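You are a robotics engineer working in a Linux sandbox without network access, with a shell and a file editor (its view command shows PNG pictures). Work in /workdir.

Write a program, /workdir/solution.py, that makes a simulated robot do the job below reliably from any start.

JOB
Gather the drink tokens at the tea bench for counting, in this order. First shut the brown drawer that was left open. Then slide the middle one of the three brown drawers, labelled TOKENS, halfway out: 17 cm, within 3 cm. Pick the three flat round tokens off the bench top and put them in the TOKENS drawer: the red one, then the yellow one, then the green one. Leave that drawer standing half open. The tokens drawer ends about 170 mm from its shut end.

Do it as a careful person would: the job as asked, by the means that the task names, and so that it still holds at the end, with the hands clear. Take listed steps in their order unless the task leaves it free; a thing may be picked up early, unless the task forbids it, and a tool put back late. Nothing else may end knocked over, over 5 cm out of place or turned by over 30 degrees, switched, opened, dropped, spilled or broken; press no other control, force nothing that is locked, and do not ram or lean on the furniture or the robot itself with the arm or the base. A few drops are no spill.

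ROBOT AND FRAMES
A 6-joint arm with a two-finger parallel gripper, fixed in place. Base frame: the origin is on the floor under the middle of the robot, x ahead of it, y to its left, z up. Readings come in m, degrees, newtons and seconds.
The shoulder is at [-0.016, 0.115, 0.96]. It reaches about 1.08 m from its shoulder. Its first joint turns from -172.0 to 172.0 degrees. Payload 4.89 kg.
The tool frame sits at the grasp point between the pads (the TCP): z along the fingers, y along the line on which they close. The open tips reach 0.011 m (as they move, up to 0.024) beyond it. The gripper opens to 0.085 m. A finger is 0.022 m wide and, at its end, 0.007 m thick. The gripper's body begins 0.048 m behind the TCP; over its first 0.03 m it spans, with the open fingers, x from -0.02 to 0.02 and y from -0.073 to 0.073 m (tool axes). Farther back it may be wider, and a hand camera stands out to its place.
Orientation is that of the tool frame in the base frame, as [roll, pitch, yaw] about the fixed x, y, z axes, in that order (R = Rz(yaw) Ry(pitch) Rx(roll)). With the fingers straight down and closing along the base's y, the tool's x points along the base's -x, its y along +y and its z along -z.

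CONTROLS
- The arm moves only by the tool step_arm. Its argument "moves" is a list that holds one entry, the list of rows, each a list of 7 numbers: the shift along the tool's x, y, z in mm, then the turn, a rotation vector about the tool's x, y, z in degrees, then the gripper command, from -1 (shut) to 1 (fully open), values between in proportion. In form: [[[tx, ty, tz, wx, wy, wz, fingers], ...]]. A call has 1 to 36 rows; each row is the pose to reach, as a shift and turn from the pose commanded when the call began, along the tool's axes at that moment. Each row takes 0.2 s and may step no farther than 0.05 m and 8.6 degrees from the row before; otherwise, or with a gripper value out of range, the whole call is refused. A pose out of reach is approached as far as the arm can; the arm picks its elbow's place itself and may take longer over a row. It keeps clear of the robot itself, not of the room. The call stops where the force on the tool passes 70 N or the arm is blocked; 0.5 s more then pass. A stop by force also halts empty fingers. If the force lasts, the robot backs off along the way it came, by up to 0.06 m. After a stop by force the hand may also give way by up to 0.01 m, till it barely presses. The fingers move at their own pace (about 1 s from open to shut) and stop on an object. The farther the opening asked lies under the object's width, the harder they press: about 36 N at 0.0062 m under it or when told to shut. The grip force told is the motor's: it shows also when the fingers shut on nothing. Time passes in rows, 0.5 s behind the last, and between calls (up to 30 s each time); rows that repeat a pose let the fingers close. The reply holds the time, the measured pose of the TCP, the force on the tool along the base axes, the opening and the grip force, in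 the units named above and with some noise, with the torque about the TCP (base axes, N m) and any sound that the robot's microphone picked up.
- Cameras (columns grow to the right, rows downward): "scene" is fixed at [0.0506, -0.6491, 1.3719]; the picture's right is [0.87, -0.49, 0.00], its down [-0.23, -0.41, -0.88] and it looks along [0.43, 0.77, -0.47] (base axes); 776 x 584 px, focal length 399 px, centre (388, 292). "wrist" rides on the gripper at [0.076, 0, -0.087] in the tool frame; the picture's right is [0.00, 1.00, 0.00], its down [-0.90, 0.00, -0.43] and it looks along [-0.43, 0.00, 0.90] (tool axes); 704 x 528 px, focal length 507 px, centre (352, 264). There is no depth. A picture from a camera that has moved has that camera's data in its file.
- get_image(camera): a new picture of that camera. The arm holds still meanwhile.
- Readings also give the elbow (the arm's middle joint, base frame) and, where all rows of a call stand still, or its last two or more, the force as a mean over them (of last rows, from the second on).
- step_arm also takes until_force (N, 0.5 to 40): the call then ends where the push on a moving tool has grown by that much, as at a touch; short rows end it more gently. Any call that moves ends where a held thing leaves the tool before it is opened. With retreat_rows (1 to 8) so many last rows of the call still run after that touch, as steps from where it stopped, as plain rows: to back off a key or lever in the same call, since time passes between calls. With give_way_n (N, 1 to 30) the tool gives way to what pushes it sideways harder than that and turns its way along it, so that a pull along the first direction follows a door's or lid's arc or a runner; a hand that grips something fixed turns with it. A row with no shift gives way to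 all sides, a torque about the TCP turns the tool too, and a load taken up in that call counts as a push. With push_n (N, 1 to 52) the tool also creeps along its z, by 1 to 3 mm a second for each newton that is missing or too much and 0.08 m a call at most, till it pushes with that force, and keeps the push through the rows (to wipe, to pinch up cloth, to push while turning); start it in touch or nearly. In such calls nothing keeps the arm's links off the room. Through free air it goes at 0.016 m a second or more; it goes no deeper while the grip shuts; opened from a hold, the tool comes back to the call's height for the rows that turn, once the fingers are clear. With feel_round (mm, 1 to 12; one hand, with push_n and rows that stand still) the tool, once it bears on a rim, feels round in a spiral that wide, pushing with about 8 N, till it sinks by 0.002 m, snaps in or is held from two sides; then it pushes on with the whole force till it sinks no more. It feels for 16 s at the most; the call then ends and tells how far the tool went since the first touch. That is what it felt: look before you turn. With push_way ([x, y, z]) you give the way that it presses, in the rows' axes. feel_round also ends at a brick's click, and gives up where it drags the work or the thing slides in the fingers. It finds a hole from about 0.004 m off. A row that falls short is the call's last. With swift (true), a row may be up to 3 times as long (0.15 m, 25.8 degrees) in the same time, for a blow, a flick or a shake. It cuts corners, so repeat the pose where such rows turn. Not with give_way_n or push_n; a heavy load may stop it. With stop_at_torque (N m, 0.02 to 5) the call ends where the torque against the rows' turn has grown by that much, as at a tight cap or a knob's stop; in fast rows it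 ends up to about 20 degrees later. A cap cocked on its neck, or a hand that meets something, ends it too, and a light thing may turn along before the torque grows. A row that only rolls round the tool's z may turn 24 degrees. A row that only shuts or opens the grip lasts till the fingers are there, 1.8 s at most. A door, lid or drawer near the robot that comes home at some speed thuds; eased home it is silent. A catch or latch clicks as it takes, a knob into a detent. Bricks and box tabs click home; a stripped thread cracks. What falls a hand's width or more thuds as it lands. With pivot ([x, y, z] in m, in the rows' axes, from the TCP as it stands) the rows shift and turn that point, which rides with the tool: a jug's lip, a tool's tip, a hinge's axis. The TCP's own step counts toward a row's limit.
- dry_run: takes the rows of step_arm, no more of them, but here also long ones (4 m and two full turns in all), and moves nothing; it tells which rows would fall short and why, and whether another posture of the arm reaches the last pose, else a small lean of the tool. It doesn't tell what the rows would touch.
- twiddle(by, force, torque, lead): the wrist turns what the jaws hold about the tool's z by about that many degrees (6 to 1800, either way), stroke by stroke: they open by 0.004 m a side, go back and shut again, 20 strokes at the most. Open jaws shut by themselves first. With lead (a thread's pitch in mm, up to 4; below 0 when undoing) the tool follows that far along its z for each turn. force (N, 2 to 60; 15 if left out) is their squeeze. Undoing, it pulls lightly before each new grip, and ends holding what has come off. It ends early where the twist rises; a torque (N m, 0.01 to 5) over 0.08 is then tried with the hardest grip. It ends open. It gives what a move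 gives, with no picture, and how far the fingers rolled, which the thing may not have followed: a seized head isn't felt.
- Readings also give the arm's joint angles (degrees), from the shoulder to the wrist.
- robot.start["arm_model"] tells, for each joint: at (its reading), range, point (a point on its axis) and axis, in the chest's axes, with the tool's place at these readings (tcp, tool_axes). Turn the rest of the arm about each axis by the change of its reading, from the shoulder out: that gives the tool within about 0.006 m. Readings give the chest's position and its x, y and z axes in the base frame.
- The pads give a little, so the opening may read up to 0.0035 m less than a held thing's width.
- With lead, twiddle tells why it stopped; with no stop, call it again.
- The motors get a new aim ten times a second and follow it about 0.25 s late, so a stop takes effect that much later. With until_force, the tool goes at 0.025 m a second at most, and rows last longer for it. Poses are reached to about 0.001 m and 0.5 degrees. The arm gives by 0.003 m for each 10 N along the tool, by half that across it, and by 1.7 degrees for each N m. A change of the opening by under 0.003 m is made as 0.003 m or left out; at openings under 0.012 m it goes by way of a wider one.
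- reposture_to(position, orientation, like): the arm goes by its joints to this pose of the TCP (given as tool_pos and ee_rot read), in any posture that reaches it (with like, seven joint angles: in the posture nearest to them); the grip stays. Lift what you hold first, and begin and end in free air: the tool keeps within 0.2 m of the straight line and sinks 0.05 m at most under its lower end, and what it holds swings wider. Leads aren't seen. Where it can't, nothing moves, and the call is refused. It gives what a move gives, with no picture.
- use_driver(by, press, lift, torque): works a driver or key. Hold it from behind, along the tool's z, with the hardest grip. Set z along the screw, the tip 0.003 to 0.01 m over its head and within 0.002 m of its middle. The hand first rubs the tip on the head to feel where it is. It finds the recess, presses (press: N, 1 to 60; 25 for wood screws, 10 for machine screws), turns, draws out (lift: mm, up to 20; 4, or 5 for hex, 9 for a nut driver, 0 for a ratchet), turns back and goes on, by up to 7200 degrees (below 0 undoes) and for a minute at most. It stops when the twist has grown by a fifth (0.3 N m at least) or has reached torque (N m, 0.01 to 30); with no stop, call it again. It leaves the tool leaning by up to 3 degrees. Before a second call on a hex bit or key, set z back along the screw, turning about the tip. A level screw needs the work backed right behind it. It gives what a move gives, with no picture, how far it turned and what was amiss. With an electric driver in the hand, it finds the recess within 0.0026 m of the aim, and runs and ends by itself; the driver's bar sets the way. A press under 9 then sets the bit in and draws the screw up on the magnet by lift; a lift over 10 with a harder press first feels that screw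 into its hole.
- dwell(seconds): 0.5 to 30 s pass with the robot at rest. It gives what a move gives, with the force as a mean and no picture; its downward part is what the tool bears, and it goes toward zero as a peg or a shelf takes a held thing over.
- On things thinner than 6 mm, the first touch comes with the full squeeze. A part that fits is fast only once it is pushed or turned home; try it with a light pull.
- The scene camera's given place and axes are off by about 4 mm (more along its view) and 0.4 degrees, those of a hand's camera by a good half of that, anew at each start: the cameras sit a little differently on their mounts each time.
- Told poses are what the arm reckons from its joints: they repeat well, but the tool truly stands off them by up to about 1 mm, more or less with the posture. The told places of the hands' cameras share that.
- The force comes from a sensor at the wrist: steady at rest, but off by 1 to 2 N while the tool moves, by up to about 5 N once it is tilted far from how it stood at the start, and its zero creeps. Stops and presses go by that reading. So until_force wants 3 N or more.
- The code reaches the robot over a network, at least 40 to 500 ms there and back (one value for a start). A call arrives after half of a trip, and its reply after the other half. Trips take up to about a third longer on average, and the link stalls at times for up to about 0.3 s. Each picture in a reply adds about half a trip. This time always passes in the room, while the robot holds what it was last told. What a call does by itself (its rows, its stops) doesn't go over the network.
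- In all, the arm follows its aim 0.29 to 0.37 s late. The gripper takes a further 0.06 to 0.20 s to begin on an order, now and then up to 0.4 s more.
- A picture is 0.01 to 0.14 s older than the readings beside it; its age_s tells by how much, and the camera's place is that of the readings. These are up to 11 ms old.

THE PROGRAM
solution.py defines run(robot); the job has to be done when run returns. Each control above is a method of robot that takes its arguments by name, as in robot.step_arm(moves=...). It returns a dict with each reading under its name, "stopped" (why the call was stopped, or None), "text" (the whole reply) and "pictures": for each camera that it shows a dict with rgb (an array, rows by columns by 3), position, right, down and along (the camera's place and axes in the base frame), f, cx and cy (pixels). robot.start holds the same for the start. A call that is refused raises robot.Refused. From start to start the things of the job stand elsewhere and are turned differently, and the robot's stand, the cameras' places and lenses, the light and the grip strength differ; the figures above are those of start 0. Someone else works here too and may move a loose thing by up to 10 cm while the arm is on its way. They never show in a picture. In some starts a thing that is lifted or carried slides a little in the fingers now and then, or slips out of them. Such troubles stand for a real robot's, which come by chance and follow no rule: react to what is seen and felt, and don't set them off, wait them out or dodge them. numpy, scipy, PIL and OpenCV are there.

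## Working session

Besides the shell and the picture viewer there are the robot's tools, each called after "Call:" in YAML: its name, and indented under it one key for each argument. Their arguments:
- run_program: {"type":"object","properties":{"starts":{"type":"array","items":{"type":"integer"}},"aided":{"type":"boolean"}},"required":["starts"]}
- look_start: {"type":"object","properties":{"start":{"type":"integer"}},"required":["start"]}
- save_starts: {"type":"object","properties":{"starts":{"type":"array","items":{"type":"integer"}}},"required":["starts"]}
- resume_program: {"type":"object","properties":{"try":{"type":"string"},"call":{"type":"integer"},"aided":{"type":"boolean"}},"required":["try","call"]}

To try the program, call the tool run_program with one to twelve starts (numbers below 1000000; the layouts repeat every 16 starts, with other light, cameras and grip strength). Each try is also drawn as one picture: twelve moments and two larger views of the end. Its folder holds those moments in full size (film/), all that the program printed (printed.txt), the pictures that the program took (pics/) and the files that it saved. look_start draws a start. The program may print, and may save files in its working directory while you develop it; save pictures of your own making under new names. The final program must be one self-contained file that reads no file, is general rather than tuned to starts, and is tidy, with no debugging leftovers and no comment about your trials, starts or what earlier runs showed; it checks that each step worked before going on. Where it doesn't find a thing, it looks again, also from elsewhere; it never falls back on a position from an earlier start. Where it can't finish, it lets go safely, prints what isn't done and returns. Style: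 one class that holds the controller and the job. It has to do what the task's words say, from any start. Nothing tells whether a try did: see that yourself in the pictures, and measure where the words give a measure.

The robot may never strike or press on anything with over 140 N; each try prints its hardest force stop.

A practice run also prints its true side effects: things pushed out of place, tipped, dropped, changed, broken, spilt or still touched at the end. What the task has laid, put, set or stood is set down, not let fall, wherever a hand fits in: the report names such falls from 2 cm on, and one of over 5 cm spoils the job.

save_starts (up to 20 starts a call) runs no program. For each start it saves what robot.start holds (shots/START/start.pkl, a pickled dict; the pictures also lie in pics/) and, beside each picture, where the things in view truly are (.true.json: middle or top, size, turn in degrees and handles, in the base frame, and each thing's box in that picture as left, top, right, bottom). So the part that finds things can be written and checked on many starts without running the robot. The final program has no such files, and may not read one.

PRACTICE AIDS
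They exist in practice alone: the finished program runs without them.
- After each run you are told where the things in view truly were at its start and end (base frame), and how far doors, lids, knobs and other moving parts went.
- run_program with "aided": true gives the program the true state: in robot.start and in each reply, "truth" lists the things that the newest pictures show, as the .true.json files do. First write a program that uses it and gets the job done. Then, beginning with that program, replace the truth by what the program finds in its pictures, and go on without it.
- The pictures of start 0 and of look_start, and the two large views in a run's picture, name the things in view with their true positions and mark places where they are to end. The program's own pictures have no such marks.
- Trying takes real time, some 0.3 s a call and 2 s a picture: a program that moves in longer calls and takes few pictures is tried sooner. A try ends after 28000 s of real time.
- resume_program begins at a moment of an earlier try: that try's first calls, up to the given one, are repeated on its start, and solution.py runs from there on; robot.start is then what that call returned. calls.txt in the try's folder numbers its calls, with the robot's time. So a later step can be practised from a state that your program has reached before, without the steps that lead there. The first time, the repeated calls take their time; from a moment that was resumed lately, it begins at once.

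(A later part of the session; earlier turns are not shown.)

Call:
run_program:
  starts: [32,33,34,35,36,37,40,42,44,45,46,47]

```text
start 32: the program ran to its end; ended at 265 s after 169 calls; force stops 0; side effects: none; picture: runs/017_start32/film.png
truly, at the start (base frame, m): spoons drawer middle [0.728, 0.321, 0.764], slid to 0.15 (shut 0.0, open 0.336); tokens drawer middle [0.878, -0.13, 0.764], slid to 0.0 (shut 0.0, open 0.336); drink token middle [0.728, 0.024, 0.922], turned -49.0 degrees; drink token middle [0.778, -0.129, 0.922], turned -89.0 degrees; drink token middle [0.831, -0.313, 0.922], turned -77.0 degrees
truly, at the end (base frame, m): spoons drawer middle [0.878, 0.321, 0.764], slid to 0.0 (shut 0.0, open 0.336); tokens drawer middle [0.69, -0.13, 0.764], slid to 0.1886 (shut 0.0, open 0.336); drink token middle [0.606, -0.2, 0.727], turned 18.0 degrees; inside of the tokens drawer top [0.735, -0.13, 0.725], turned 0.0 degrees; drink token middle [0.605, -0.097, 0.727], turned -17.0 degrees; drink token middle [0.601, -0.033, 0.727], turned 15.0 degrees; drink token middle [0.633, -0.121, 0.727], turned 1.0 degrees; drink token middle [0.632, -0.16, 0.727], turned -102.0 degrees; drink token middle [0.679, -0.121, 0.727], turned -106.0 degrees; drink token middle [0.678, -0.163, 0.727], turned 139.0 degrees; drink token middle [0.637, -0.054, 0.727], turned -178.0 degrees; drink token middle [0.634, -0.229, 0.727], turned -54.0 degrees; drink token middle [0.676, -0.05, 0.727], turned 146.0 degrees; drink token middle [0.718, -0.116, 0.727], turned -119.0 degrees; drink token middle [0.718, -0.161, 0.727], turned 174.0 degrees; drink token middle [0.675, -0.227, 0.727], turned -104.0 degrees
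truly, parts that move: spoons drawer slides from 0 (shut) to 336 (open) mm: 150 at the start, 0 to 150 on the way, 0 at the end; tokens drawer slides from 0 (shut) to 336 (open) mm: 0 at the start, 0 to 188.7 on the way, 188.6 at the end; coffee cupboard door turns from 0 (shut) to 110 (open) degrees: 0 at the start, 0 to 0 on the way, 0 at the end; tea cupboard door turns from 0 (shut) to 110 (open) degrees: 0 at the start, 0 to 0 on the way, 0 at the end; matches drawer slides from 0 (shut) to 336 (open) mm: 0 at the start, 0 to 0 on the way, 0 at the end
Done. The TOKENS drawer stands 188 mm open.

start 33: the program ran to its end; ended at 242 s after 154 calls; force stops 0; side effects: none; picture: runs/017_start33/film.png
truly, at the start (base frame, m): spoons drawer middle [0.678, 0.221, 0.764], slid to 0.15 (shut 0.0, open 0.336); tokens drawer middle [0.828, -0.23, 0.764], slid to 0.0 (shut 0.0, open 0.336); drink token middle [0.718, -0.044, 0.922], turned -25.0 degrees; drink token middle [0.778, -0.183, 0.922], turned -79.0 degrees; drink token middle [0.668, -0.385, 0.922], turned -122.0 degrees; teaspoon middle [0.655, 0.069, 0.729], turned -1.0 degrees
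truly, at the end (base frame, m): spoons drawer middle [0.828, 0.221, 0.764], slid to 0.0 (shut 0.0, open 0.336); tokens drawer middle [0.64, -0.23, 0.764], slid to 0.1878 (shut 0.0, open 0.336); drink token middle [0.55, -0.168, 0.727], turned 36.0 degrees; inside of the tokens drawer top [0.686, -0.23, 0.725], turned 0.0 degrees; drink token middle [0.541, -0.313, 0.727], turned 23.0 degrees; drink token middle [0.552, -0.26, 0.727], turned -39.0 degrees; drink token middle [0.584, -0.221, 0.727], turned 1.0 degrees; drink token middle [0.586, -0.262, 0.727], turned -102.0 degrees; drink token middle [0.629, -0.221, 0.727], turned -106.0 degrees; drink token middle [0.629, -0.263, 0.727], turned 139.0 degrees; drink token middle [0.588, -0.155, 0.727], turned -178.0 degrees; drink token middle [0.583, -0.327, 0.727], turned -54.0 degrees; drink token middle [0.627, -0.15, 0.727], turned 146.0 degrees; drink token middle [0.669, -0.216, 0.727], turned -119.0 degrees; drink token middle [0.669, -0.261, 0.727], turned 174.0 degrees; drink token middle [0.626, -0.327, 0.727], turned -104.0 degrees
truly, parts that move: spoons drawer slides from 0 (shut) to 336 (open) mm: 150 at the start, 0 to 150.5 on the way, 0 at the end; tokens drawer slides from 0 (shut) to 336 (open) mm: 0 at the start, 0 to 187.8 on the way, 187.8 at the end; coffee cupboard door turns from 0 (shut) to 110 (open) degrees: 0 at the start, 0 to 0 on the way, 0 at the end; tea cupboard door turns from 0 (shut) to 110 (open) degrees: 0 at the start, 0 to 0 on the way, 0 at the end; matches drawer slides from 0 (shut) to 336 (open) mm: 0 at the start, 0 to 0 on the way, 0 at the end
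Done. The TOKENS drawer stands 188 mm open.

start 34: the program ran to its end; ended at 262 s after 158 calls; force stops 0; side effects: none; picture: runs/017_start34/film.png
truly, at the start (base frame, m): spoons drawer middle [0.678, 0.221, 0.764], slid to 0.15 (shut 0.0, open 0.336); tokens drawer middle [0.828, -0.23, 0.764], slid to 0.0 (shut 0.0, open 0.336); drink token middle [0.692, -0.014, 0.922], turned -121.0 degrees; drink token middle [0.725, -0.208, 0.922], turned 87.0 degrees; drink token middle [0.668, -0.367, 0.922], turned 96.0 degrees
truly, at the end (base frame, m): spoons drawer middle [0.828, 0.221, 0.764], slid to 0.0 (shut 0.0, open 0.336); tokens drawer middle [0.64, -0.23, 0.764], slid to 0.1882 (shut 0.0, open 0.336); drink token middle [0.552, -0.14, 0.727], turned -56.0 degrees; inside of the tokens drawer top [0.685, -0.23, 0.725], turned 0.0 degrees; drink token middle [0.553, -0.201, 0.727], turned 159.0 degrees; drink token middle [0.548, -0.307, 0.727], turned -164.0 degrees; drink token middle [0.584, -0.221, 0.727], turned 1.0 degrees; drink token middle [0.582, -0.26, 0.727], turned -102.0 degrees; drink token middle [0.629, -0.221, 0.727], turned -106.0 degrees; drink token middle [0.628, -0.263, 0.727], turned 139.0 degrees; drink token middle [0.587, -0.154, 0.727], turned -178.0 degrees; drink token middle [0.584, -0.328, 0.727], turned -54.0 degrees; drink token middle [0.626, -0.15, 0.727], turned 146.0 degrees; drink token middle [0.668, -0.216, 0.727], turned -119.0 degrees; drink token middle [0.669, -0.261, 0.727], turned 174.0 degrees; drink token middle [0.625, -0.327, 0.727], turned -104.0 degrees
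truly, parts that move: spoons drawer slides from 0 (shut) to 336 (open) mm: 150 at the start, -0 to 150.1 on the way, 0 at the end; tokens drawer slides from 0 (shut) to 336 (open) mm: 0 at the start, 0 to 188.3 on the way, 188.2 at the end; coffee cupboard door turns from 0 (shut) to 110 (open) degrees: 0 at the start, 0 to 0 on the way, 0 at the end; tea cupboard door turns from 0 (shut) to 110 (open) degrees: 0 at the start, 0 to 0 on the way, 0 at the end; matches drawer slides from 0 (shut) to 336 (open) mm: 0 at the start, 0 to 0 on the way, 0 at the end
Done. The TOKENS drawer stands 188 mm open.

start 35: the program ran to its end; ended at 294 s after 155 calls; force stops 0; side effects: none; picture: runs/017_start35/film.png
truly, at the start (base frame, m): spoons drawer middle [0.678, 0.271, 0.764], slid to 0.15 (shut 0.0, open 0.336); tokens drawer middle [0.828, -0.18, 0.764], slid to 0.0 (shut 0.0, open 0.336); drink token middle [0.677, 0.015, 0.922], turned 85.0 degrees; drink token middle [0.684, -0.163, 0.922], turned -175.0 degrees; drink token middle [0.756, -0.295, 0.922], turned -19.0 degrees
truly, at the end (base frame, m): spoons drawer middle [0.828, 0.271, 0.764], slid to 0.0 (shut 0.0, open 0.336); tokens drawer middle [0.64, -0.18, 0.764], slid to 0.1884 (shut 0.0, open 0.336); drink token middle [0.55, -0.091, 0.727], turned 144.0 degrees; inside of the tokens drawer top [0.685, -0.18, 0.725], turned 0.0 degrees; drink token middle [0.544, -0.271, 0.727], turned -74.0 degrees; drink token middle [0.55, -0.158, 0.727], turned 73.0 degrees; drink token middle [0.586, -0.173, 0.727], turned 1.0 degrees; drink token middle [0.582, -0.21, 0.727], turned -102.0 degrees; drink token middle [0.629, -0.171, 0.727], turned -106.0 degrees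; drink token middle [0.628, -0.213, 0.727], turned 139.0 degrees; drink token middle [0.588, -0.105, 0.727], turned -178.0 degrees; drink token middle [0.586, -0.28, 0.727], turned -56.0 degrees; drink token middle [0.626, -0.1, 0.727], turned 146.0 degrees; drink token middle [0.668, -0.166, 0.727], turned -119.0 degrees; drink token middle [0.669, -0.211, 0.727], turned 174.0 degrees; drink token middle [0.625, -0.277, 0.727], turned -104.0 degrees
truly, parts that move: spoons drawer slides from 0 (shut) to 336 (open) mm: 150 at the start, 0 to 152.3 on the way, 0 at the end; tokens drawer slides from 0 (shut) to 336 (open) mm: 0 at the start, 0 to 189.2 on the way, 188.4 at the end; coffee cupboard door turns from 0 (shut) to 110 (open) degrees: 0 at the start, 0 to 0 on the way, 0 at the end; tea cupboard door turns from 0 (shut) to 110 (open) degrees: 0 at the start, 0 to 0 on the way, 0 at the end; matches drawer slides from 0 (shut) to 336 (open) mm: 0 at the start, 0 to 0 on the way, 0 at the end
Done. The TOKENS drawer stands 188 mm open.

start 36: the program ran to its end; ended at 255 s after 155 calls; force stops 0; side effects: none; picture: runs/017_start36/film.png
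truly, at the start (base frame, m): spoons drawer middle [0.728, 0.221, 0.764], slid to 0.15 (shut 0.0, open 0.336); tokens drawer middle [0.878, -0.23, 0.764], slid to 0.0 (shut 0.0, open 0.336); drink token middle [0.825, -0.034, 0.922], turned -137.0 degrees; drink token middle [0.766, -0.23, 0.922], turned 175.0 degrees; drink token middle [0.801, -0.45, 0.922], turned -104.0 degrees
truly, at the end (base frame, m): spoons drawer middle [0.878, 0.221, 0.764], slid to 0.0 (shut 0.0, open 0.336); tokens drawer middle [0.691, -0.23, 0.764], slid to 0.1872 (shut 0.0, open 0.336); drink token middle [0.604, -0.13, 0.727], turned -86.0 degrees; inside of the tokens drawer top [0.736, -0.23, 0.725], turned 0.0 degrees; drink token middle [0.602, -0.194, 0.727], turned -110.0 degrees; drink token middle [0.607, -0.298, 0.727], turned -36.0 degrees; drink token middle [0.635, -0.221, 0.727], turned 1.0 degrees; drink token middle [0.633, -0.26, 0.727], turned -102.0 degrees; drink token middle [0.68, -0.221, 0.727], turned -106.0 degrees; drink token middle [0.679, -0.263, 0.727], turned 139.0 degrees; drink token middle [0.637, -0.153, 0.727], turned -178.0 degrees; drink token middle [0.635, -0.328, 0.727], turned -54.0 degrees; drink token middle [0.677, -0.15, 0.727], turned 146.0 degrees; drink token middle [0.719, -0.216, 0.727], turned -119.0 degrees; drink token middle [0.72, -0.261, 0.727], turned 174.0 degrees; drink token middle [0.676, -0.327, 0.727], turned -104.0 degrees
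truly, parts that move: spoons drawer slides from 0 (shut) to 336 (open) mm: 150 at the start, -0 to 150 on the way, 0 at the end; tokens drawer slides from 0 (shut) to 336 (open) mm: 0 at the start, 0 to 187.2 on the way, 187.2 at the end; coffee cupboard door turns from 0 (shut) to 110 (open) degrees: 0 at the start, 0 to 0 on the way, 0 at the end; tea cupboard door turns from 0 (shut) to 110 (open) degrees: 0 at the start, 0 to 0 on the way, 0 at the end; matches drawer slides from 0 (shut) to 336 (open) mm: 0 at the start, 0 to 0 on the way, 0 at the end
Done. The TOKENS drawer stands 187 mm open.

start 37: the program ran to its end; ended at 307 s after 185 calls; force stops 0; side effects: none; picture: runs/017_start37/film.png
truly, at the start (base frame, m): spoons drawer middle [0.678, 0.271, 0.764], slid to 0.15 (shut 0.0, open 0.336); tokens drawer middle [0.828, -0.18, 0.764], slid to 0.0 (shut 0.0, open 0.336); drink token middle [0.764, 0.002, 0.922], turned 79.0 degrees; drink token middle [0.685, -0.18, 0.922], turned -8.0 degrees; drink token middle [0.674, -0.365, 0.922], turned 50.0 degrees; teaspoon middle [0.655, 0.119, 0.729], turned -1.0 degrees
truly, at the end (base frame, m): spoons drawer middle [0.828, 0.271, 0.764], slid to -0.0 (shut 0.0, open 0.336); tokens drawer middle [0.641, -0.18, 0.764], slid to 0.1875 (shut 0.0, open 0.336); drink token middle [0.553, -0.083, 0.727], turned 142.0 degrees; inside of the tokens drawer top [0.686, -0.18, 0.725], turned 0.0 degrees; drink token middle [0.553, -0.143, 0.727], turned 69.0 degrees; drink token middle [0.551, -0.251, 0.727], turned 144.0 degrees; drink token middle [0.584, -0.171, 0.727], turned 1.0 degrees; drink token middle [0.583, -0.21, 0.727], turned -102.0 degrees; drink token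 middle [0.63, -0.171, 0.727], turned -106.0 degrees; drink token middle [0.629, -0.213, 0.727], turned 139.0 degrees; drink token middle [0.585, -0.102, 0.727], turned -178.0 degrees; drink token middle [0.584, -0.277, 0.727], turned -54.0 degrees; drink token middle [0.627, -0.1, 0.727], turned 146.0 degrees; drink token middle [0.669, -0.166, 0.727], turned -119.0 degrees; drink token middle [0.669, -0.211, 0.727], turned 174.0 degrees; drink token middle [0.626, -0.277, 0.727], turned -104.0 degrees
truly, parts that move: spoons drawer slides from 0 (shut) to 336 (open) mm: 150 at the start, -0 to 150 on the way, -0 at the end; tokens drawer slides from 0 (shut) to 336 (open) mm: 0 at the start, 0 to 187.7 on the way, 187.5 at the end; coffee cupboard door turns from 0 (shut) to 110 (open) degrees: 0 at the start, 0 to 0 on the way, 0 at the end; tea cupboard door turns from 0 (shut) to 110 (open) degrees: 0 at the start, 0 to 0 on the way, 0 at the end; matches drawer slides from 0 (shut) to 336 (open) mm: 0 at the start, 0 to 0 on the way, 0 at the end
Done. The TOKENS drawer stands 188 mm open.

start 40: the program ran to its end; ended at 268 s after 161 calls; force stops 0; side effects: none; picture: runs/017_start40/film.png
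truly, at the start (base frame, m): spoons drawer middle [0.728, 0.221, 0.764], slid to 0.15 (shut 0.0, open 0.336); tokens drawer middle [0.878, -0.23, 0.764], slid to 0.0 (shut 0.0, open 0.336); drink token middle [0.782, -0.089, 0.922], turned 46.0 degrees; drink token middle [0.787, -0.182, 0.922], turned 130.0 degrees; drink token middle [0.832, -0.418, 0.922], turned 88.0 degrees
truly, at the end (base frame, m): spoons drawer middle [0.878, 0.221, 0.764], slid to -0.0 (shut 0.0, open 0.336); tokens drawer middle [0.689, -0.23, 0.764], slid to 0.1889 (shut 0.0, open 0.336); drink token middle [0.603, -0.138, 0.727], turned 121.0 degrees; inside of the tokens drawer top [0.734, -0.23, 0.725], turned 0.0 degrees; drink token middle [0.606, -0.187, 0.727], turned -179.0 degrees; drink token middle [0.605, -0.292, 0.727], turned 162.0 degrees; drink token middle [0.633, -0.221, 0.727], turned 1.0 degrees; drink token middle [0.632, -0.26, 0.727], turned -102.0 degrees; drink token middle [0.678, -0.221, 0.727], turned -106.0 degrees; drink token middle [0.678, -0.263, 0.727], turned 139.0 degrees; drink token middle [0.637, -0.155, 0.727], turned -178.0 degrees; drink token middle [0.632, -0.327, 0.727], turned -54.0 degrees; drink token middle [0.676, -0.15, 0.727], turned 146.0 degrees; drink token middle [0.718, -0.216, 0.727], turned -119.0 degrees; drink token middle [0.718, -0.261, 0.727], turned 174.0 degrees; drink token middle [0.675, -0.327, 0.727], turned -104.0 degrees
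truly, parts that move: spoons drawer slides from 0 (shut) to 336 (open) mm: 150 at the start, -0 to 150 on the way, -0 at the end; tokens drawer slides from 0 (shut) to 336 (open) mm: 0 at the start, 0 to 189.1 on the way, 188.9 at the end; coffee cupboard door turns from 0 (shut) to 110 (open) degrees: 0 at the start, 0 to 0 on the way, 0 at the end; tea cupboard door turns from 0 (shut) to 110 (open) degrees: 0 at the start, 0 to 0 on the way, 0 at the end; matches drawer slides from 0 (shut) to 336 (open) mm: 0 at the start, 0 to 0 on the way, 0 at the end
Done. The TOKENS drawer stands 188 mm open.

start 42: the program ran to its end; ended at 269 s after 157 calls; force stops 0; side effects: none; picture: runs/017_start42/film.png
truly, at the start (base frame, m): spoons drawer middle [0.728, 0.271, 0.764], slid to 0.15 (shut 0.0, open 0.336); tokens drawer middle [0.878, -0.18, 0.764], slid to 0.0 (shut 0.0, open 0.336); drink token middle [0.781, -0.008, 0.922], turned 177.0 degrees; drink token middle [0.796, -0.142, 0.922], turned -104.0 degrees; drink token middle [0.821, -0.373, 0.922], turned 29.0 degrees
truly, at the end (base frame, m): spoons drawer middle [0.878, 0.271, 0.764], slid to 0.0002 (shut 0.0, open 0.336); tokens drawer middle [0.691, -0.18, 0.764], slid to 0.187 (shut 0.0, open 0.336); drink token middle [0.593, -0.098, 0.727], turned -70.0 degrees; inside of the tokens drawer top [0.736, -0.18, 0.725], turned 0.0 degrees; drink token middle [0.591, -0.272, 0.727], turned 34.0 degrees; drink token middle [0.603, -0.066, 0.727], turned 108.0 degrees; drink token middle [0.635, -0.171, 0.727], turned 1.0 degrees; drink token middle [0.634, -0.21, 0.727], turned -102.0 degrees; drink token middle [0.68, -0.171, 0.727], turned -106.0 degrees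; drink token middle [0.68, -0.213, 0.727], turned 139.0 degrees; drink token middle [0.638, -0.104, 0.727], turned -178.0 degrees; drink token middle [0.635, -0.278, 0.727], turned -54.0 degrees; drink token middle [0.678, -0.1, 0.727], turned 146.0 degrees; drink token middle [0.72, -0.166, 0.727], turned -119.0 degrees; drink token middle [0.72, -0.211, 0.727], turned 174.0 degrees; drink token middle [0.677, -0.277, 0.727], turned -104.0 degrees
truly, parts that move: spoons drawer slides from 0 (shut) to 336 (open) mm: 150 at the start, 0.2 to 150.2 on the way, 0.2 at the end; tokens drawer slides from 0 (shut) to 336 (open) mm: 0 at the start, 0 to 187 on the way, 187 at the end; coffee cupboard door turns from 0 (shut) to 110 (open) degrees: 0 at the start, 0 to 0 on the way, 0 at the end; tea cupboard door turns from 0 (shut) to 110 (open) degrees: 0 at the start, 0 to 0 on the way, 0 at the end; matches drawer slides from 0 (shut) to 336 (open) mm: 0 at the start, 0 to 0 on the way, 0 at the end
Done. The TOKENS drawer stands 187 mm open.

start 44: the program ran to its end; ended at 252 s after 154 calls; force stops 0; side effects: none; picture: runs/017_start44/film.png
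truly, at the start (base frame, m): spoons drawer middle [0.778, 0.221, 0.764], slid to 0.15 (shut 0.0, open 0.336); tokens drawer middle [0.928, -0.23, 0.764], slid to 0.0 (shut 0.0, open 0.336); drink token middle [0.838, -0.081, 0.922], turned -168.0 degrees; drink token middle [0.807, -0.234, 0.922], turned -176.0 degrees; drink token middle [0.786, -0.382, 0.922], turned -16.0 degrees
truly, at the end (base frame, m): spoons drawer middle [0.928, 0.221, 0.764], slid to 0.0 (shut 0.0, open 0.336); tokens drawer middle [0.74, -0.23, 0.764], slid to 0.1881 (shut 0.0, open 0.336); drink token middle [0.652, -0.187, 0.727], turned -108.0 degrees; inside of the tokens drawer top [0.785, -0.23, 0.725], turned 0.0 degrees; drink token middle [0.653, -0.136, 0.727], turned -92.0 degrees; drink token middle [0.656, -0.298, 0.727], turned 73.0 degrees; drink token middle [0.684, -0.221, 0.727], turned 1.0 degrees; drink token middle [0.682, -0.26, 0.727], turned -102.0 degrees; drink token middle [0.729, -0.221, 0.727], turned -106.0 degrees; drink token middle [0.729, -0.263, 0.727], turned 139.0 degrees; drink token middle [0.687, -0.154, 0.727], turned -178.0 degrees; drink token middle [0.683, -0.327, 0.727], turned -54.0 degrees; drink token middle [0.726, -0.15, 0.727], turned 146.0 degrees; drink token middle [0.768, -0.216, 0.727], turned -119.0 degrees; drink token middle [0.769, -0.261, 0.727], turned 174.0 degrees; drink token middle [0.725, -0.327, 0.727], turned -104.0 degrees
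truly, parts that move: spoons drawer slides from 0 (shut) to 336 (open) mm: 150 at the start, -0 to 150 on the way, 0 at the end; tokens drawer slides from 0 (shut) to 336 (open) mm: 0 at the start, 0 to 188.3 on the way, 188.1 at the end; coffee cupboard door turns from 0 (shut) to 110 (open) degrees: 0 at the start, 0 to 0 on the way, 0 at the end; tea cupboard door turns from 0 (shut) to 110 (open) degrees: 0 at the start, 0 to 0 on the way, 0 at the end; matches drawer slides from 0 (shut) to 336 (open) mm: 0 at the start, 0 to 0 on the way, 0 at the end
Done. The TOKENS drawer stands 188 mm open.

start 45: the program ran to its end; ended at 245 s after 158 calls; force stops 0; side effects: none; picture: runs/017_start45/film.png
truly, at the start (base frame, m): spoons drawer middle [0.728, 0.271, 0.764], slid to 0.15 (shut 0.0, open 0.336); tokens drawer middle [0.878, -0.18, 0.764], slid to 0.0 (shut 0.0, open 0.336); drink token middle [0.817, 0.085, 0.922], turned 138.0 degrees; drink token middle [0.718, -0.126, 0.922], turned 140.0 degrees; drink token middle [0.79, -0.306, 0.922], turned 169.0 degrees
truly, at the end (base frame, m): spoons drawer middle [0.878, 0.271, 0.764], slid to 0.0001 (shut 0.0, open 0.336); tokens drawer middle [0.691, -0.18, 0.764], slid to 0.1869 (shut 0.0, open 0.336); drink token middle [0.6, -0.089, 0.727], turned -126.0 degrees; inside of the tokens drawer top [0.737, -0.18, 0.725], turned 0.0 degrees; drink token middle [0.605, -0.145, 0.727], turned -144.0 degrees; drink token middle [0.597, -0.26, 0.727], turned -75.0 degrees; drink token middle [0.635, -0.171, 0.727], turned 1.0 degrees; drink token middle [0.634, -0.21, 0.727], turned -102.0 degrees; drink token middle [0.68, -0.171, 0.727], turned -106.0 degrees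; drink token middle [0.68, -0.213, 0.727], turned 139.0 degrees; drink token middle [0.637, -0.103, 0.727], turned -178.0 degrees; drink token middle [0.634, -0.277, 0.727], turned -54.0 degrees; drink token middle [0.678, -0.1, 0.727], turned 146.0 degrees; drink token middle [0.72, -0.166, 0.727], turned -119.0 degrees; drink token middle [0.72, -0.211, 0.727], turned 174.0 degrees; drink token middle [0.677, -0.277, 0.727], turned -104.0 degrees
truly, parts that move: spoons drawer slides from 0 (shut) to 336 (open) mm: 150 at the start, 0.1 to 150 on the way, 0.1 at the end; tokens drawer slides from 0 (shut) to 336 (open) mm: 0 at the start, 0 to 186.9 on the way, 186.9 at the end; coffee cupboard door turns from 0 (shut) to 110 (open) degrees: 0 at the start, 0 to 0 on the way, 0 at the end; tea cupboard door turns from 0 (shut) to 110 (open) degrees: 0 at the start, 0 to 0 on the way, 0 at the end; matches drawer slides from 0 (shut) to 336 (open) mm: 0 at the start, 0 to 0 on the way, 0 at the end
Done. The TOKENS drawer stands 187 mm open.

start 46: the program ran to its end; ended at 248 s after 160 calls; force stops 0; side effects: none; picture: runs/017_start46/film.png
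truly, at the start (base frame, m): spoons drawer middle [0.778, 0.271, 0.764], slid to 0.15 (shut 0.0, open 0.336); tokens drawer middle [0.928, -0.18, 0.764], slid to 0.0 (shut 0.0, open 0.336); drink token middle [0.835, 0.063, 0.922], turned 6.0 degrees; drink token middle [0.81, -0.123, 0.922], turned -64.0 degrees; drink token middle [0.786, -0.323, 0.922], turned 33.0 degrees
truly, at the end (base frame, m): spoons drawer middle [0.928, 0.271, 0.764], slid to 0.0 (shut 0.0, open 0.336); tokens drawer middle [0.741, -0.18, 0.764], slid to 0.1875 (shut 0.0, open 0.336); drink token middle [0.654, -0.084, 0.727], turned 69.0 degrees; inside of the tokens drawer top [0.786, -0.18, 0.725], turned 0.0 degrees; drink token middle [0.659, -0.137, 0.727], turned -17.0 degrees; drink token middle [0.64, -0.255, 0.727], turned 164.0 degrees; drink token middle [0.684, -0.171, 0.727], turned 1.0 degrees; drink token middle [0.683, -0.21, 0.727], turned -102.0 degrees; drink token middle [0.73, -0.171, 0.727], turned -106.0 degrees; drink token middle [0.729, -0.213, 0.727], turned 139.0 degrees; drink token middle [0.688, -0.104, 0.727], turned -178.0 degrees; drink token middle [0.683, -0.277, 0.727], turned -54.0 degrees; drink token middle [0.727, -0.1, 0.727], turned 146.0 degrees; drink token middle [0.769, -0.166, 0.727], turned -119.0 degrees; drink token middle [0.769, -0.211, 0.727], turned 174.0 degrees; drink token middle [0.726, -0.277, 0.727], turned -104.0 degrees
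truly, parts that move: spoons drawer slides from 0 (shut) to 336 (open) mm: 150 at the start, 0 to 150 on the way, 0 at the end; tokens drawer slides from 0 (shut) to 336 (open) mm: 0 at the start, 0 to 187.9 on the way, 187.5 at the end; coffee cupboard door turns from 0 (shut) to 110 (open) degrees: 0 at the start, 0 to 0 on the way, 0 at the end; tea cupboard door turns from 0 (shut) to 110 (open) degrees: 0 at the start, 0 to 0 on the way, 0 at the end; matches drawer slides from 0 (shut) to 336 (open) mm: 0 at the start, 0 to 0 on the way, 0 at the end
Done. The TOKENS drawer stands 187 mm open.

start 47: the program ran to its end; ended at 311 s after 181 calls; force stops 0; side effects: none; picture: runs/017_start47/film.png
truly, at the start (base frame, m): spoons drawer middle [0.778, 0.321, 0.764], slid to 0.15 (shut 0.0, open 0.336); tokens drawer middle [0.928, -0.13, 0.764], slid to 0.0 (shut 0.0, open 0.336); drink token middle [0.783, 0.103, 0.922], turned 86.0 degrees; drink token middle [0.768, -0.127, 0.922], turned -121.0 degrees; drink token middle [0.881, -0.25, 0.922], turned -94.0 degrees
truly, at the end (base frame, m): spoons drawer middle [0.928, 0.321, 0.764], slid to -0.0 (shut 0.0, open 0.336); tokens drawer middle [0.741, -0.13, 0.764], slid to 0.1876 (shut 0.0, open 0.336); drink token middle [0.653, -0.089, 0.727], turned -158.0 degrees; inside of the tokens drawer top [0.786, -0.13, 0.725], turned 0.0 degrees; drink token middle [0.652, -0.029, 0.727], turned -53.0 degrees; drink token middle [0.653, -0.197, 0.727], turned -17.0 degrees; drink token middle [0.684, -0.121, 0.727], turned 1.0 degrees; drink token middle [0.683, -0.16, 0.727], turned -102.0 degrees; drink token middle [0.73, -0.121, 0.727], turned -106.0 degrees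; drink token middle [0.729, -0.163, 0.727], turned 139.0 degrees; drink token middle [0.685, -0.052, 0.727], turned -178.0 degrees; drink token middle [0.683, -0.227, 0.727], turned -54.0 degrees; drink token middle [0.727, -0.05, 0.727], turned 146.0 degrees; drink token middle [0.769, -0.116, 0.727], turned -119.0 degrees; drink token middle [0.769, -0.161, 0.727], turned 174.0 degrees; drink token middle [0.726, -0.227, 0.727], turned -104.0 degrees
truly, parts that move: spoons drawer slides from 0 (shut) to 336 (open) mm: 150 at the start, -0 to 150 on the way, -0 at the end; tokens drawer slides from 0 (shut) to 336 (open) mm: 0 at the start, 0 to 187.7 on the way, 187.6 at the end; coffee cupboard door turns from 0 (shut) to 110 (open) degrees: 0 at the start, 0 to 0 on the way, 0 at the end; tea cupboard door turns from 0 (shut) to 110 (open) degrees: 0 at the start, 0 to 0 on the way, 0 at the end; matches drawer slides from 0 (shut) to 336 (open) mm: 0 at the start, 0 to 0 on the way, 0 at the end
The red token slipped out of the fingers.
Done. The TOKENS drawer stands 187 mm open.
```

```bash
cd /workdir; wc main.py solution.py; cat main.py | head -420
```

```text
  691  3774 33180 main.py
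  728  4034 35660 solution.py
 1419  7808 68840 total
"""Shut the open drawer, half open the TOKENS drawer and put the three tokens in it.

Once the drawers are found, all places are in the bench frame: its origin is on the
front edge of the bench top above the middle drawer, x runs into the bench, z is up.
"""
from itertools import combinations

import numpy as np
from scipy import ndimage
from scipy.optimize import least_squares
from scipy.spatial.transform import Rotation

# The hand (m): its widest opening, half a pad's width, a finger's thickness, and
# how far the tips of the nearly shut fingers reach beyond the TCP.
WIDE, PAD, FINGER, TIP = 0.085, 0.011, 0.007, 0.0235
DOWN = np.diag([-1.0, 1.0, -1.0])
UP = np.array([0.0, 0.0, 1.0])

# The furniture and the tokens (m, bench frame).
HANDLE_X, HANDLE_Z, BAR_RADIUS = 0.010, -0.158, 0.005
FRONT_X, FLOOR_Z = 0.040, -0.195
TOKEN_WIDTH, TOKEN_HEIGHT = 0.032, 0.004
COLOURS = ("red", "yellow", "green")

# Finger openings: round a handle, round a token's rim, round its faces, and just loose.
HANDLE_GAP, RIM_GAP, FACE_GAP, LOOSE_GAP = 0.032, 0.052, 0.024, 0.009

# The hand's distance from a handle while it looks at it, and the TCP's height with
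# the open tips on the bench and in a carry.
STAND_OFF, TOUCH_Z, CARRY_Z = 0.09, 0.0212, 0.036

# The x of a token's middle where it lies over the edge, and where it is stood on its rim.
EDGE_X, STAND_X = 0.006, 0.045

# The hand passes between the bench's edge and the drawer's front only in the upper
# part of the allowed 0.14 to 0.20 m, leaning, and with its camera turned along the gap.
OPENING, OPENING_SLACK = 0.188, 0.006
SLOT_LEAN, SLOT_YAW = 9, 55
SLOT_PATH = ((-0.081, 0.042), (-0.081, -0.060), (-0.074, -0.112), (-0.074, -0.130))  # x, z

# Where a token comes to lie: its x, its shift in y as it tips over, and the span of lanes.
LANDING_X, LANDING_SHIFT, LANES = -0.094, 0.012, (-0.115, 0.115)

# Millimetre grids (x, y) for top views of the bench top and of the drawer's floor.
BENCH_GRID = np.arange(-0.02, 0.34, 0.001), np.arange(-0.6, 0.6, 0.001)
FLOOR_GRID = np.arange(-0.125, 0.08, 0.001), np.arange(-0.205, 0.205, 0.001)


class TeaBench:
    def __init__(self, robot):
        self.robot = robot
        self.reading = robot.start
        self.gap = WIDE
        self.span = TOKEN_WIDTH  # of the token, the way that the fingers last shut on it
        self.origin, self.axes = np.zeros(3), np.eye(3)
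        self.bow = self.bow_shape()
        self.spare_handle = None  # of the drawer that was left open
        self.opening = 0.0
        self.opening_bias = None  # opening as felt, less opening as seen
        self.contents = None  # top view of the TOKENS drawer, one map for each colour
        self.tokens = {}  # where each token was last seen on the bench

    # ---------------------------------------------------------------- the job

    def do_job(self):
        steps = [("find the three drawers", self.find_drawers),
                 ("shut the open drawer", self.shut_open_drawer),
                 ("slide the TOKENS drawer halfway out", self.open_tokens_drawer)]
        steps += [(f"put the {colour} token in the drawer", lambda c=colour: self.stow(c))
                  for colour in COLOURS]
        steps += [("draw the hand clear", lambda: self.rise(0.2))]
        for done, (_, step) in enumerate(steps):
            try:
                step()
            except (RuntimeError, self.robot.Refused) as trouble:
                print(f"Stopped: {trouble}.")
                print("Not done: " + "; ".join(name for name, _ in steps[done:]) + ".")
                self.give_up()
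                return
        print(f"Done. The TOKENS drawer stands {self.opening * 1000:.0f} mm open.")

    def give_up(self):
        """Lay a held token back on the bench and lift the hand away."""
        try:
            self.rise(CARRY_Z)
            if self.holds_token():
                self.go([([0.05, self.pose()[0][1], CARRY_Z], DOWN)])
                self.lay_on_bench()
            self.rise(0.2)
        except (RuntimeError, self.robot.Refused) as trouble:
            print(f"The hand is not clear: {trouble}.")

    def find_drawers(self):
        """Look along the bench for three handles in a row, and set up the bench frame."""
        rounds = (((0.37, 1.10, 20), ((0.30, 0), (0.13, 0), (-0.04, 0), (-0.21, -15), (-0.38, -15))),
                  ((0.40, 1.16, 12), ((-0.50, -20), (-0.28, -10), (-0.10, 0), (0.20, 0), (0.45, 10))))
        sightings = []
        for (x, z, lean), stations in rounds:
            for y, yaw in stations:
                station = [([x, y, z], self.downward(yaw, lean))]
                if self.in_reach(station):
                    self.go(station, WIDE)
                    sightings += self.handles_in(self.look())
            row = self.handle_row(sightings)
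            if row is not None:
                inward = self.turn("z", np.median(row[:, 3]))[:, 0]
                right, middle, left = row[:, :3]
                opened, shut = sorted((left, right), key=lambda handle: handle @ inward)
                self.set_frame(middle, shut)
                self.spare_handle = (opened - self.origin) @ self.axes
                return
        raise RuntimeError("three drawer handles in a row were not found")

    def shut_open_drawer(self):
        for force in (20, 30, 40):
            handle, facing = self.approach_handle(self.spare_handle)
            home, travel = False, 0.0
            try:
                if self.grip_handle(handle, facing):
                    way = HANDLE_X - handle[0]
                    travel = self.slide(way - 0.025) if way > 0.03 else 0.0
                    start = self.pose()[0]
                    home = self.feel_along([0.05, 0, 0], force, stride=0.003)
                    travel += self.pose()[0][0] - start[0]
            finally:
                self.leave_handle()
            self.spare_handle = self.sight_handle(handle + [travel, 0, 0])
            if home and self.spare_handle[0] > HANDLE_X - 0.015:
                return
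        raise RuntimeError("the open drawer does not go home")

    def open_tokens_drawer(self):
        handle, facing = self.approach_handle(self.tokens_handle())
        self.set_frame(handle, self.spare_handle)
        self.feel_front(facing)
        self.adjust_opening(facing)
        self.view_drawer()
        self.keep_opening()

    def stow(self, colour):
        """Bring one token from the bench into the drawer, picking it up anew if it slips."""
        before, lane = self.contents[colour], self.free_lane()
        laid = False
        for _ in range(8):
            if laid or not self.pick(colour):
                break
            laid = self.regrip(colour, lane) and self.set_down(lane)
            if not laid:
                print(f"The {colour} token slipped out of the fingers.")
        self.tokens.pop(colour, None)
        for side in (0.0, -0.06, 0.06):
            self.view_drawer(side)
            if self.has_gained(before, self.contents[colour]):
                if not laid:
                    print(f"The {colour} token fell into the drawer; it was not set down.")
                self.keep_opening()
                return
        raise RuntimeError(f"the {colour} token is not seen to have reached the drawer")

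    # ---------------------------------------------------------------- drawers

    def set_frame(self, middle, shut):
        """Put the bench frame on the middle handle, square to its line to another shut one."""
        along = (shut - middle) * np.sign(shut[1] - middle[1])
        middle = self.origin + self.axes @ middle
        self.axes = self.axes @ self.turn("z", np.degrees(np.arctan2(-along[0], along[1])))
        self.origin = middle - self.axes @ [HANDLE_X, 0, HANDLE_Z]

    def tokens_handle(self):
        return np.array([HANDLE_X - self.opening, 0, HANDLE_Z])

    def approach_handle(self, handle):
        """Stand off from a handle, fingers across its bar; give its place and the hand's facing."""
        self.rise(0.05)
        on_the_left = (self.origin + self.axes @ handle)[1] > 0.05
        for slant in (0, -20, 20) if on_the_left else (30, 40, 20, 0):
            facing = self.downward(0, 52) @ self.turn("z", 90) @ self.turn("y", slant)
            stand = handle - STAND_OFF * facing[:, 2]
            path = [([stand[0], stand[1], 0.05], facing), (stand, facing)]
            if self.in_reach(path + [(handle, facing)]):
                self.go(path, HANDLE_GAP)
                return self.sight_handle(handle), facing
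        raise RuntimeError("a drawer's handle is out of reach")

    def feel_front(self, facing):
        """Touch the shut drawer's front with a fingertip, to fix the bench frame's x."""
        lead = np.abs(facing[0]) @ [PAD, HANDLE_GAP / 2 + FINGER, TIP - 0.001]
        handle = self.tokens_handle()
        self.go([(handle - 0.04 * facing[:, 2], facing)])
        touched = self.feel([(handle + 0.015 * facing[:, 2], facing)], 5, stride=0.003)
        error = self.pose()[0][0] + lead - FRONT_X
        if not touched or abs(error) > 0.012:
            self.leave_handle()
            raise RuntimeError("the drawer's front is not where it was seen")
        self.origin = self.origin + self.axes @ [error, 0, 0]

    def grip_handle(self, handle, facing):
        self.feel([(handle - 0.008 * facing[:, 2], facing)], 10)
        self.fingers(0.0, rows=6, give_way_n=4)
        return self.holds_handle()

    def holds_handle(self):
        return abs(self.reading["finger_gap"] - 2 * BAR_RADIUS) < 0.004

    def slide(self, way):
        """Move the held drawer along its runners; give how far the hand went."""
        start, facing = self.pose()
        self.follow([(start + [way, 0, 0], facing)], stride=0.012)
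        return self.pose()[0][0] - start[0]

    def leave_handle(self):
        self.fingers(HANDLE_GAP)
        place, facing = self.pose()
        self.follow([(place - (STAND_OFF - 0.008) * facing[:, 2], facing)])

    def adjust_opening(self, facing):
        try:
            if self.grip_handle(self.tokens_handle(), facing):
                self.opening -= self.slide(self.opening - OPENING)
        finally:
            self.leave_handle()

    def keep_opening(self):
        """Set the TOKENS drawer right by its handle if it was seen to stand off its mark."""
        corrections = 0
        while abs(self.opening - OPENING) > OPENING_SLACK:
            if corrections == 3:
                raise RuntimeError("the TOKENS drawer does not stay half open")
            corrections += 1
            self.adjust_opening(self.approach_handle(self.tokens_handle())[1])
            self.view_drawer()

    def view_drawer(self, side=0.0):
        """Look down on the TOKENS drawer: how far out it stands and what lies in it."""
        self.rise(0.06)
        self.go([([-0.08, side, 0.10], self.downward(0, -10))], WIDE)
        view = self.look()
        seen = HANDLE_X - self.sight_handle(self.tokens_handle(), view, within=0.25)[0]
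        if self.opening_bias is None and abs(self.opening - seen) < 0.012:
            self.opening_bias = self.opening - seen
        self.opening = seen + (self.opening_bias or 0.0)
        xs, ys = FLOOR_GRID
        floor = self.top_view(view, xs + OPENING - self.opening, ys, FLOOR_Z + TOKEN_HEIGHT / 2)
        floor = np.log(floor + 10)
        cast = np.median(floor - floor.mean(axis=2, keepdims=True), axis=(0, 1))
        self.contents = self.tints(floor - cast)

    def free_lane(self):
        """The y at which to set a token down, so that it lies clear of those in the drawer."""
        xs, ys = FLOOR_GRID
        taken = ndimage.binary_opening(np.max(list(self.contents.values()), axis=0) > 0.1, iterations=2)
        row = np.searchsorted(xs, LANDING_X + self.opening - OPENING)
        lanes = ys - LANDING_SHIFT
        room = np.minimum(ndimage.distance_transform_edt(~taken)[row], 40) - 5 * np.abs(lanes)
        allowed = (lanes > LANES[0]) & (lanes < LANES[1])
        return lanes[allowed][room[allowed].argmax()]

    @staticmethod
    def has_gained(before, after):
        """Whether a patch of colour, a third of a token at least, is new in the drawer."""
        new = ndimage.binary_opening((after > 0.06) & (ndimage.maximum_filter(before, 5) < after / 4),
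                                     iterations=2)
        return new.sum() > np.pi * (TOKEN_WIDTH * 500) ** 2 / 3

    # ---------------------------------------------------------------- tokens

    def find_token(self, colour):
        """Look where the token was last seen, else over the bench, and then from close by."""
        stations = [(0.0, y, 5) for y in (0.0, 0.2, -0.2)]
        stations += [(-0.08, y, 25) for y in (-0.35, -0.1, 0.1, 0.35)]
        self.rise(0.06)
        while True:
            if colour in self.tokens:
                token = self.tokens.pop(colour)
                grip, facing, _ = self.plan_grasp(token)
                self.go([(grip + 0.05 * facing[:, 0] - 0.08 * facing[:, 2] + 0.02 * UP, facing)], WIDE)
                token = self.sight_token(colour)
                if token is not None:
                    return token
            if not stations:
                return None
            x, y, lean = stations.pop(0)
            station = [([x, y, 0.21], self.downward(0, lean))]
            if self.in_reach(station):
                self.go(station, WIDE)
                self.sight_token(colour)

    def plan_grasp(self, token):
        """TCP place, facing and lean that take a token by its rim, clear of its neighbours."""
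        outward = token + self.origin @ self.axes
        radial = np.degrees(np.arctan2(outward[1], outward[0]))
        others = [other - token for other in self.tokens.values()
                  if np.linalg.norm(other - token) > TOKEN_WIDTH / 2]
        footprint = np.array([PAD, RIM_GAP / 2 + FINGER]) + TOKEN_WIDTH / 2 + 0.006

        def crowding(yaw):
            offsets = [np.abs(other @ self.turn("z", yaw))[:2] for other in others]
            return sum(max(0.0, min(footprint - offset)) for offset in offsets)

        yaw = min(radial + np.array([0, 30, -30, 60, -60, 90]), key=crowding)
        for lean in (0, 12, 22, 32):
            facing = self.downward(radial if lean else yaw, lean)
            grip = token - facing @ [PAD - 0.003 if lean else 0.0, 0, TOUCH_Z - TOKEN_HEIGHT / 2]
            spare = 0.01 * self.turn("z", radial)[:, 0]
            if self.in_reach([(grip + spare + 0.02 * UP, facing), (grip + spare, facing)]):
                return grip, facing, lean
        raise RuntimeError("a token is out of reach")

    def pick(self, colour):
        """Lift the token by its rim; false if it is not on the bench. It may be moved meanwhile."""
        token = None
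        for _ in range(10):
            token = self.find_token(colour) if token is None else token
            if token is None:
                return False
            grip, facing, lean = self.plan_grasp(token)
            self.go([(grip + 0.02 * UP, facing)], RIM_GAP)
            aimed, token = token, self.sight_token(colour)
            if token is None or np.linalg.norm(token - aimed) > 0.008:
                continue
            if self.pinch(colour, token, grip + token - aimed, facing, lean):
                if not lean:
                    return True
                self.bring_nearer(colour)
            token = None
        raise RuntimeError(f"the {colour} token could not be picked up")

    def pinch(self, colour, token, grip, facing, lean):
        """Go down round the token till the tips touch the bench, shut the fingers and lift."""
        self.go([(grip + 0.011 * UP, facing)])
        touched = self.feel_along(-0.022 * UP, 4, stride=0.002)
        height = self.pose()[0][2]
        seen = self.sight_token(colour)
        if not touched or seen is None or np.linalg.norm(seen - token) > 0.004:
            return False
        if not lean:
            self.origin = self.origin + (height - TOUCH_Z) * UP
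        self.shift(0.0015 * UP)
        if self.shut_on(TOKEN_WIDTH):
            self.shift((CARRY_Z - self.pose()[0][2]) * UP, stride=0.005)
        if self.holds_token():
            return True
        self.fingers(RIM_GAP)
        return False

    def bring_nearer(self, colour):
        """Lay a token that only a leaning hand reaches down again, closer to the drawer."""
        way = [0.05, 0, CARRY_Z] - self.pose()[0]
        self.shift(way * min(1.0, 0.12 / np.linalg.norm(way)), stride=0.02)
        self.tokens[colour] = self.under_fingers()
        self.lay_on_bench()

    def lay_on_bench(self):
        """Lower a token that is held by its rim and let go; tell whether it was held till then."""
        if self.holds_token():
            self.feel_along(-0.03 * UP, 4, stride=0.002)
            self.shift(0.001 * UP)
        held = self.holds_token()
        self.fingers(RIM_GAP)
        return held

    def regrip(self, colour, lane):
        """Trade the slight hold on the rim for a deep one on the faces; false if the token is lost."""
        others = [place for name, place in self.tokens.items() if name != colour]

        def room(y):
            return min([0.07] + [np.linalg.norm(place[:2] - [STAND_X, y]) for place in others])

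        y = max(np.linspace(*LANES, 47), key=lambda y: room(y) - 0.01 * abs(y - lane))
        held = self.lay_over_edge(y) and self.take_by_faces(y) and self.deepen_grip()
        self.tokens[colour] = self.under_fingers()
        return held

    def lay_over_edge(self, y):
        """Skim the token over the bench till a third of it stands out, and let go."""
        across, skim = self.downward(90), TIP + 0.004
        self.go([([STAND_X, y, CARRY_Z], across)], stride=0.03)
        if self.holds_token():
            self.go([([STAND_X - 0.015, y, skim], across), ([EDGE_X, y, skim], across)], stride=0.008)
        return self.lay_on_bench()

    def take_by_faces(self, y):
        """Pinch the part that stands out with a nearly level hand, and swing it upright."""
        def tips_at(x, z, lean):
            facing = self.turn("y", -lean) @ self.downward(90)
            return [x, y, z] - TIP * facing[:, 2], facing

        self.rise(0.045)
        self.go([tips_at(-0.03, 0.03, 40), tips_at(-0.016, 0.0055, 80)], FACE_GAP)
        self.feel([tips_at(-0.0005, 0.0055, 80)], 5, stride=0.005)
        if not self.shut_on(TOKEN_HEIGHT):
            self.go([tips_at(-0.016, 0.0055, 80)], FACE_GAP)
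            self.go([tips_at(-0.03, 0.03, 40), tips_at(EDGE_X, 0.04, 0)])
            return False
        self.go([tips_at(0.0, 0.011, 80), tips_at(0.007, 0.018, 60), tips_at(0.025, 0.024, 40),
                 tips_at(STAND_X, 0.028, 0)], stride=0.02)
        if not self.holds_token():
            self.go([tips_at(0.02, 0.06, 0)])
        return self.holds_token()

    def deepen_grip(self):
        """Stand the token on the bench between the loose fingers and take it lower down."""
        self.feel_along(-0.025 * UP, 3, stride=0.002)
        if not self.holds_token():
            return False
        self.fingers(LOOSE_GAP)
        self.shift((TIP + 0.004 - self.pose()[0][2]) * UP, stride=0.005)
        return self.shut_on(TOKEN_HEIGHT)

    def set_down(self, lane):
        """Take the token through the gap and leave it on the floor; false if it slipped out."""
        facing = self.turn("y", SLOT_LEAN) @ self.downward(SLOT_YAW)
        self.rise(SLOT_PATH[0][1])
        for offset in (0.0, -0.004, 0.004):
            path = [(np.array([x + offset, lane, z]), facing) for x, z in SLOT_PATH]
            try:
                if self.holds_token():
                    self.go(path[:2], stride=0.03)
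                caught = self.holds_token() and self.feel(path[2:], 5)
                landed = self.holds_token() and not caught and self.feel_along(-0.05 * UP, 3, stride=0.003)
```

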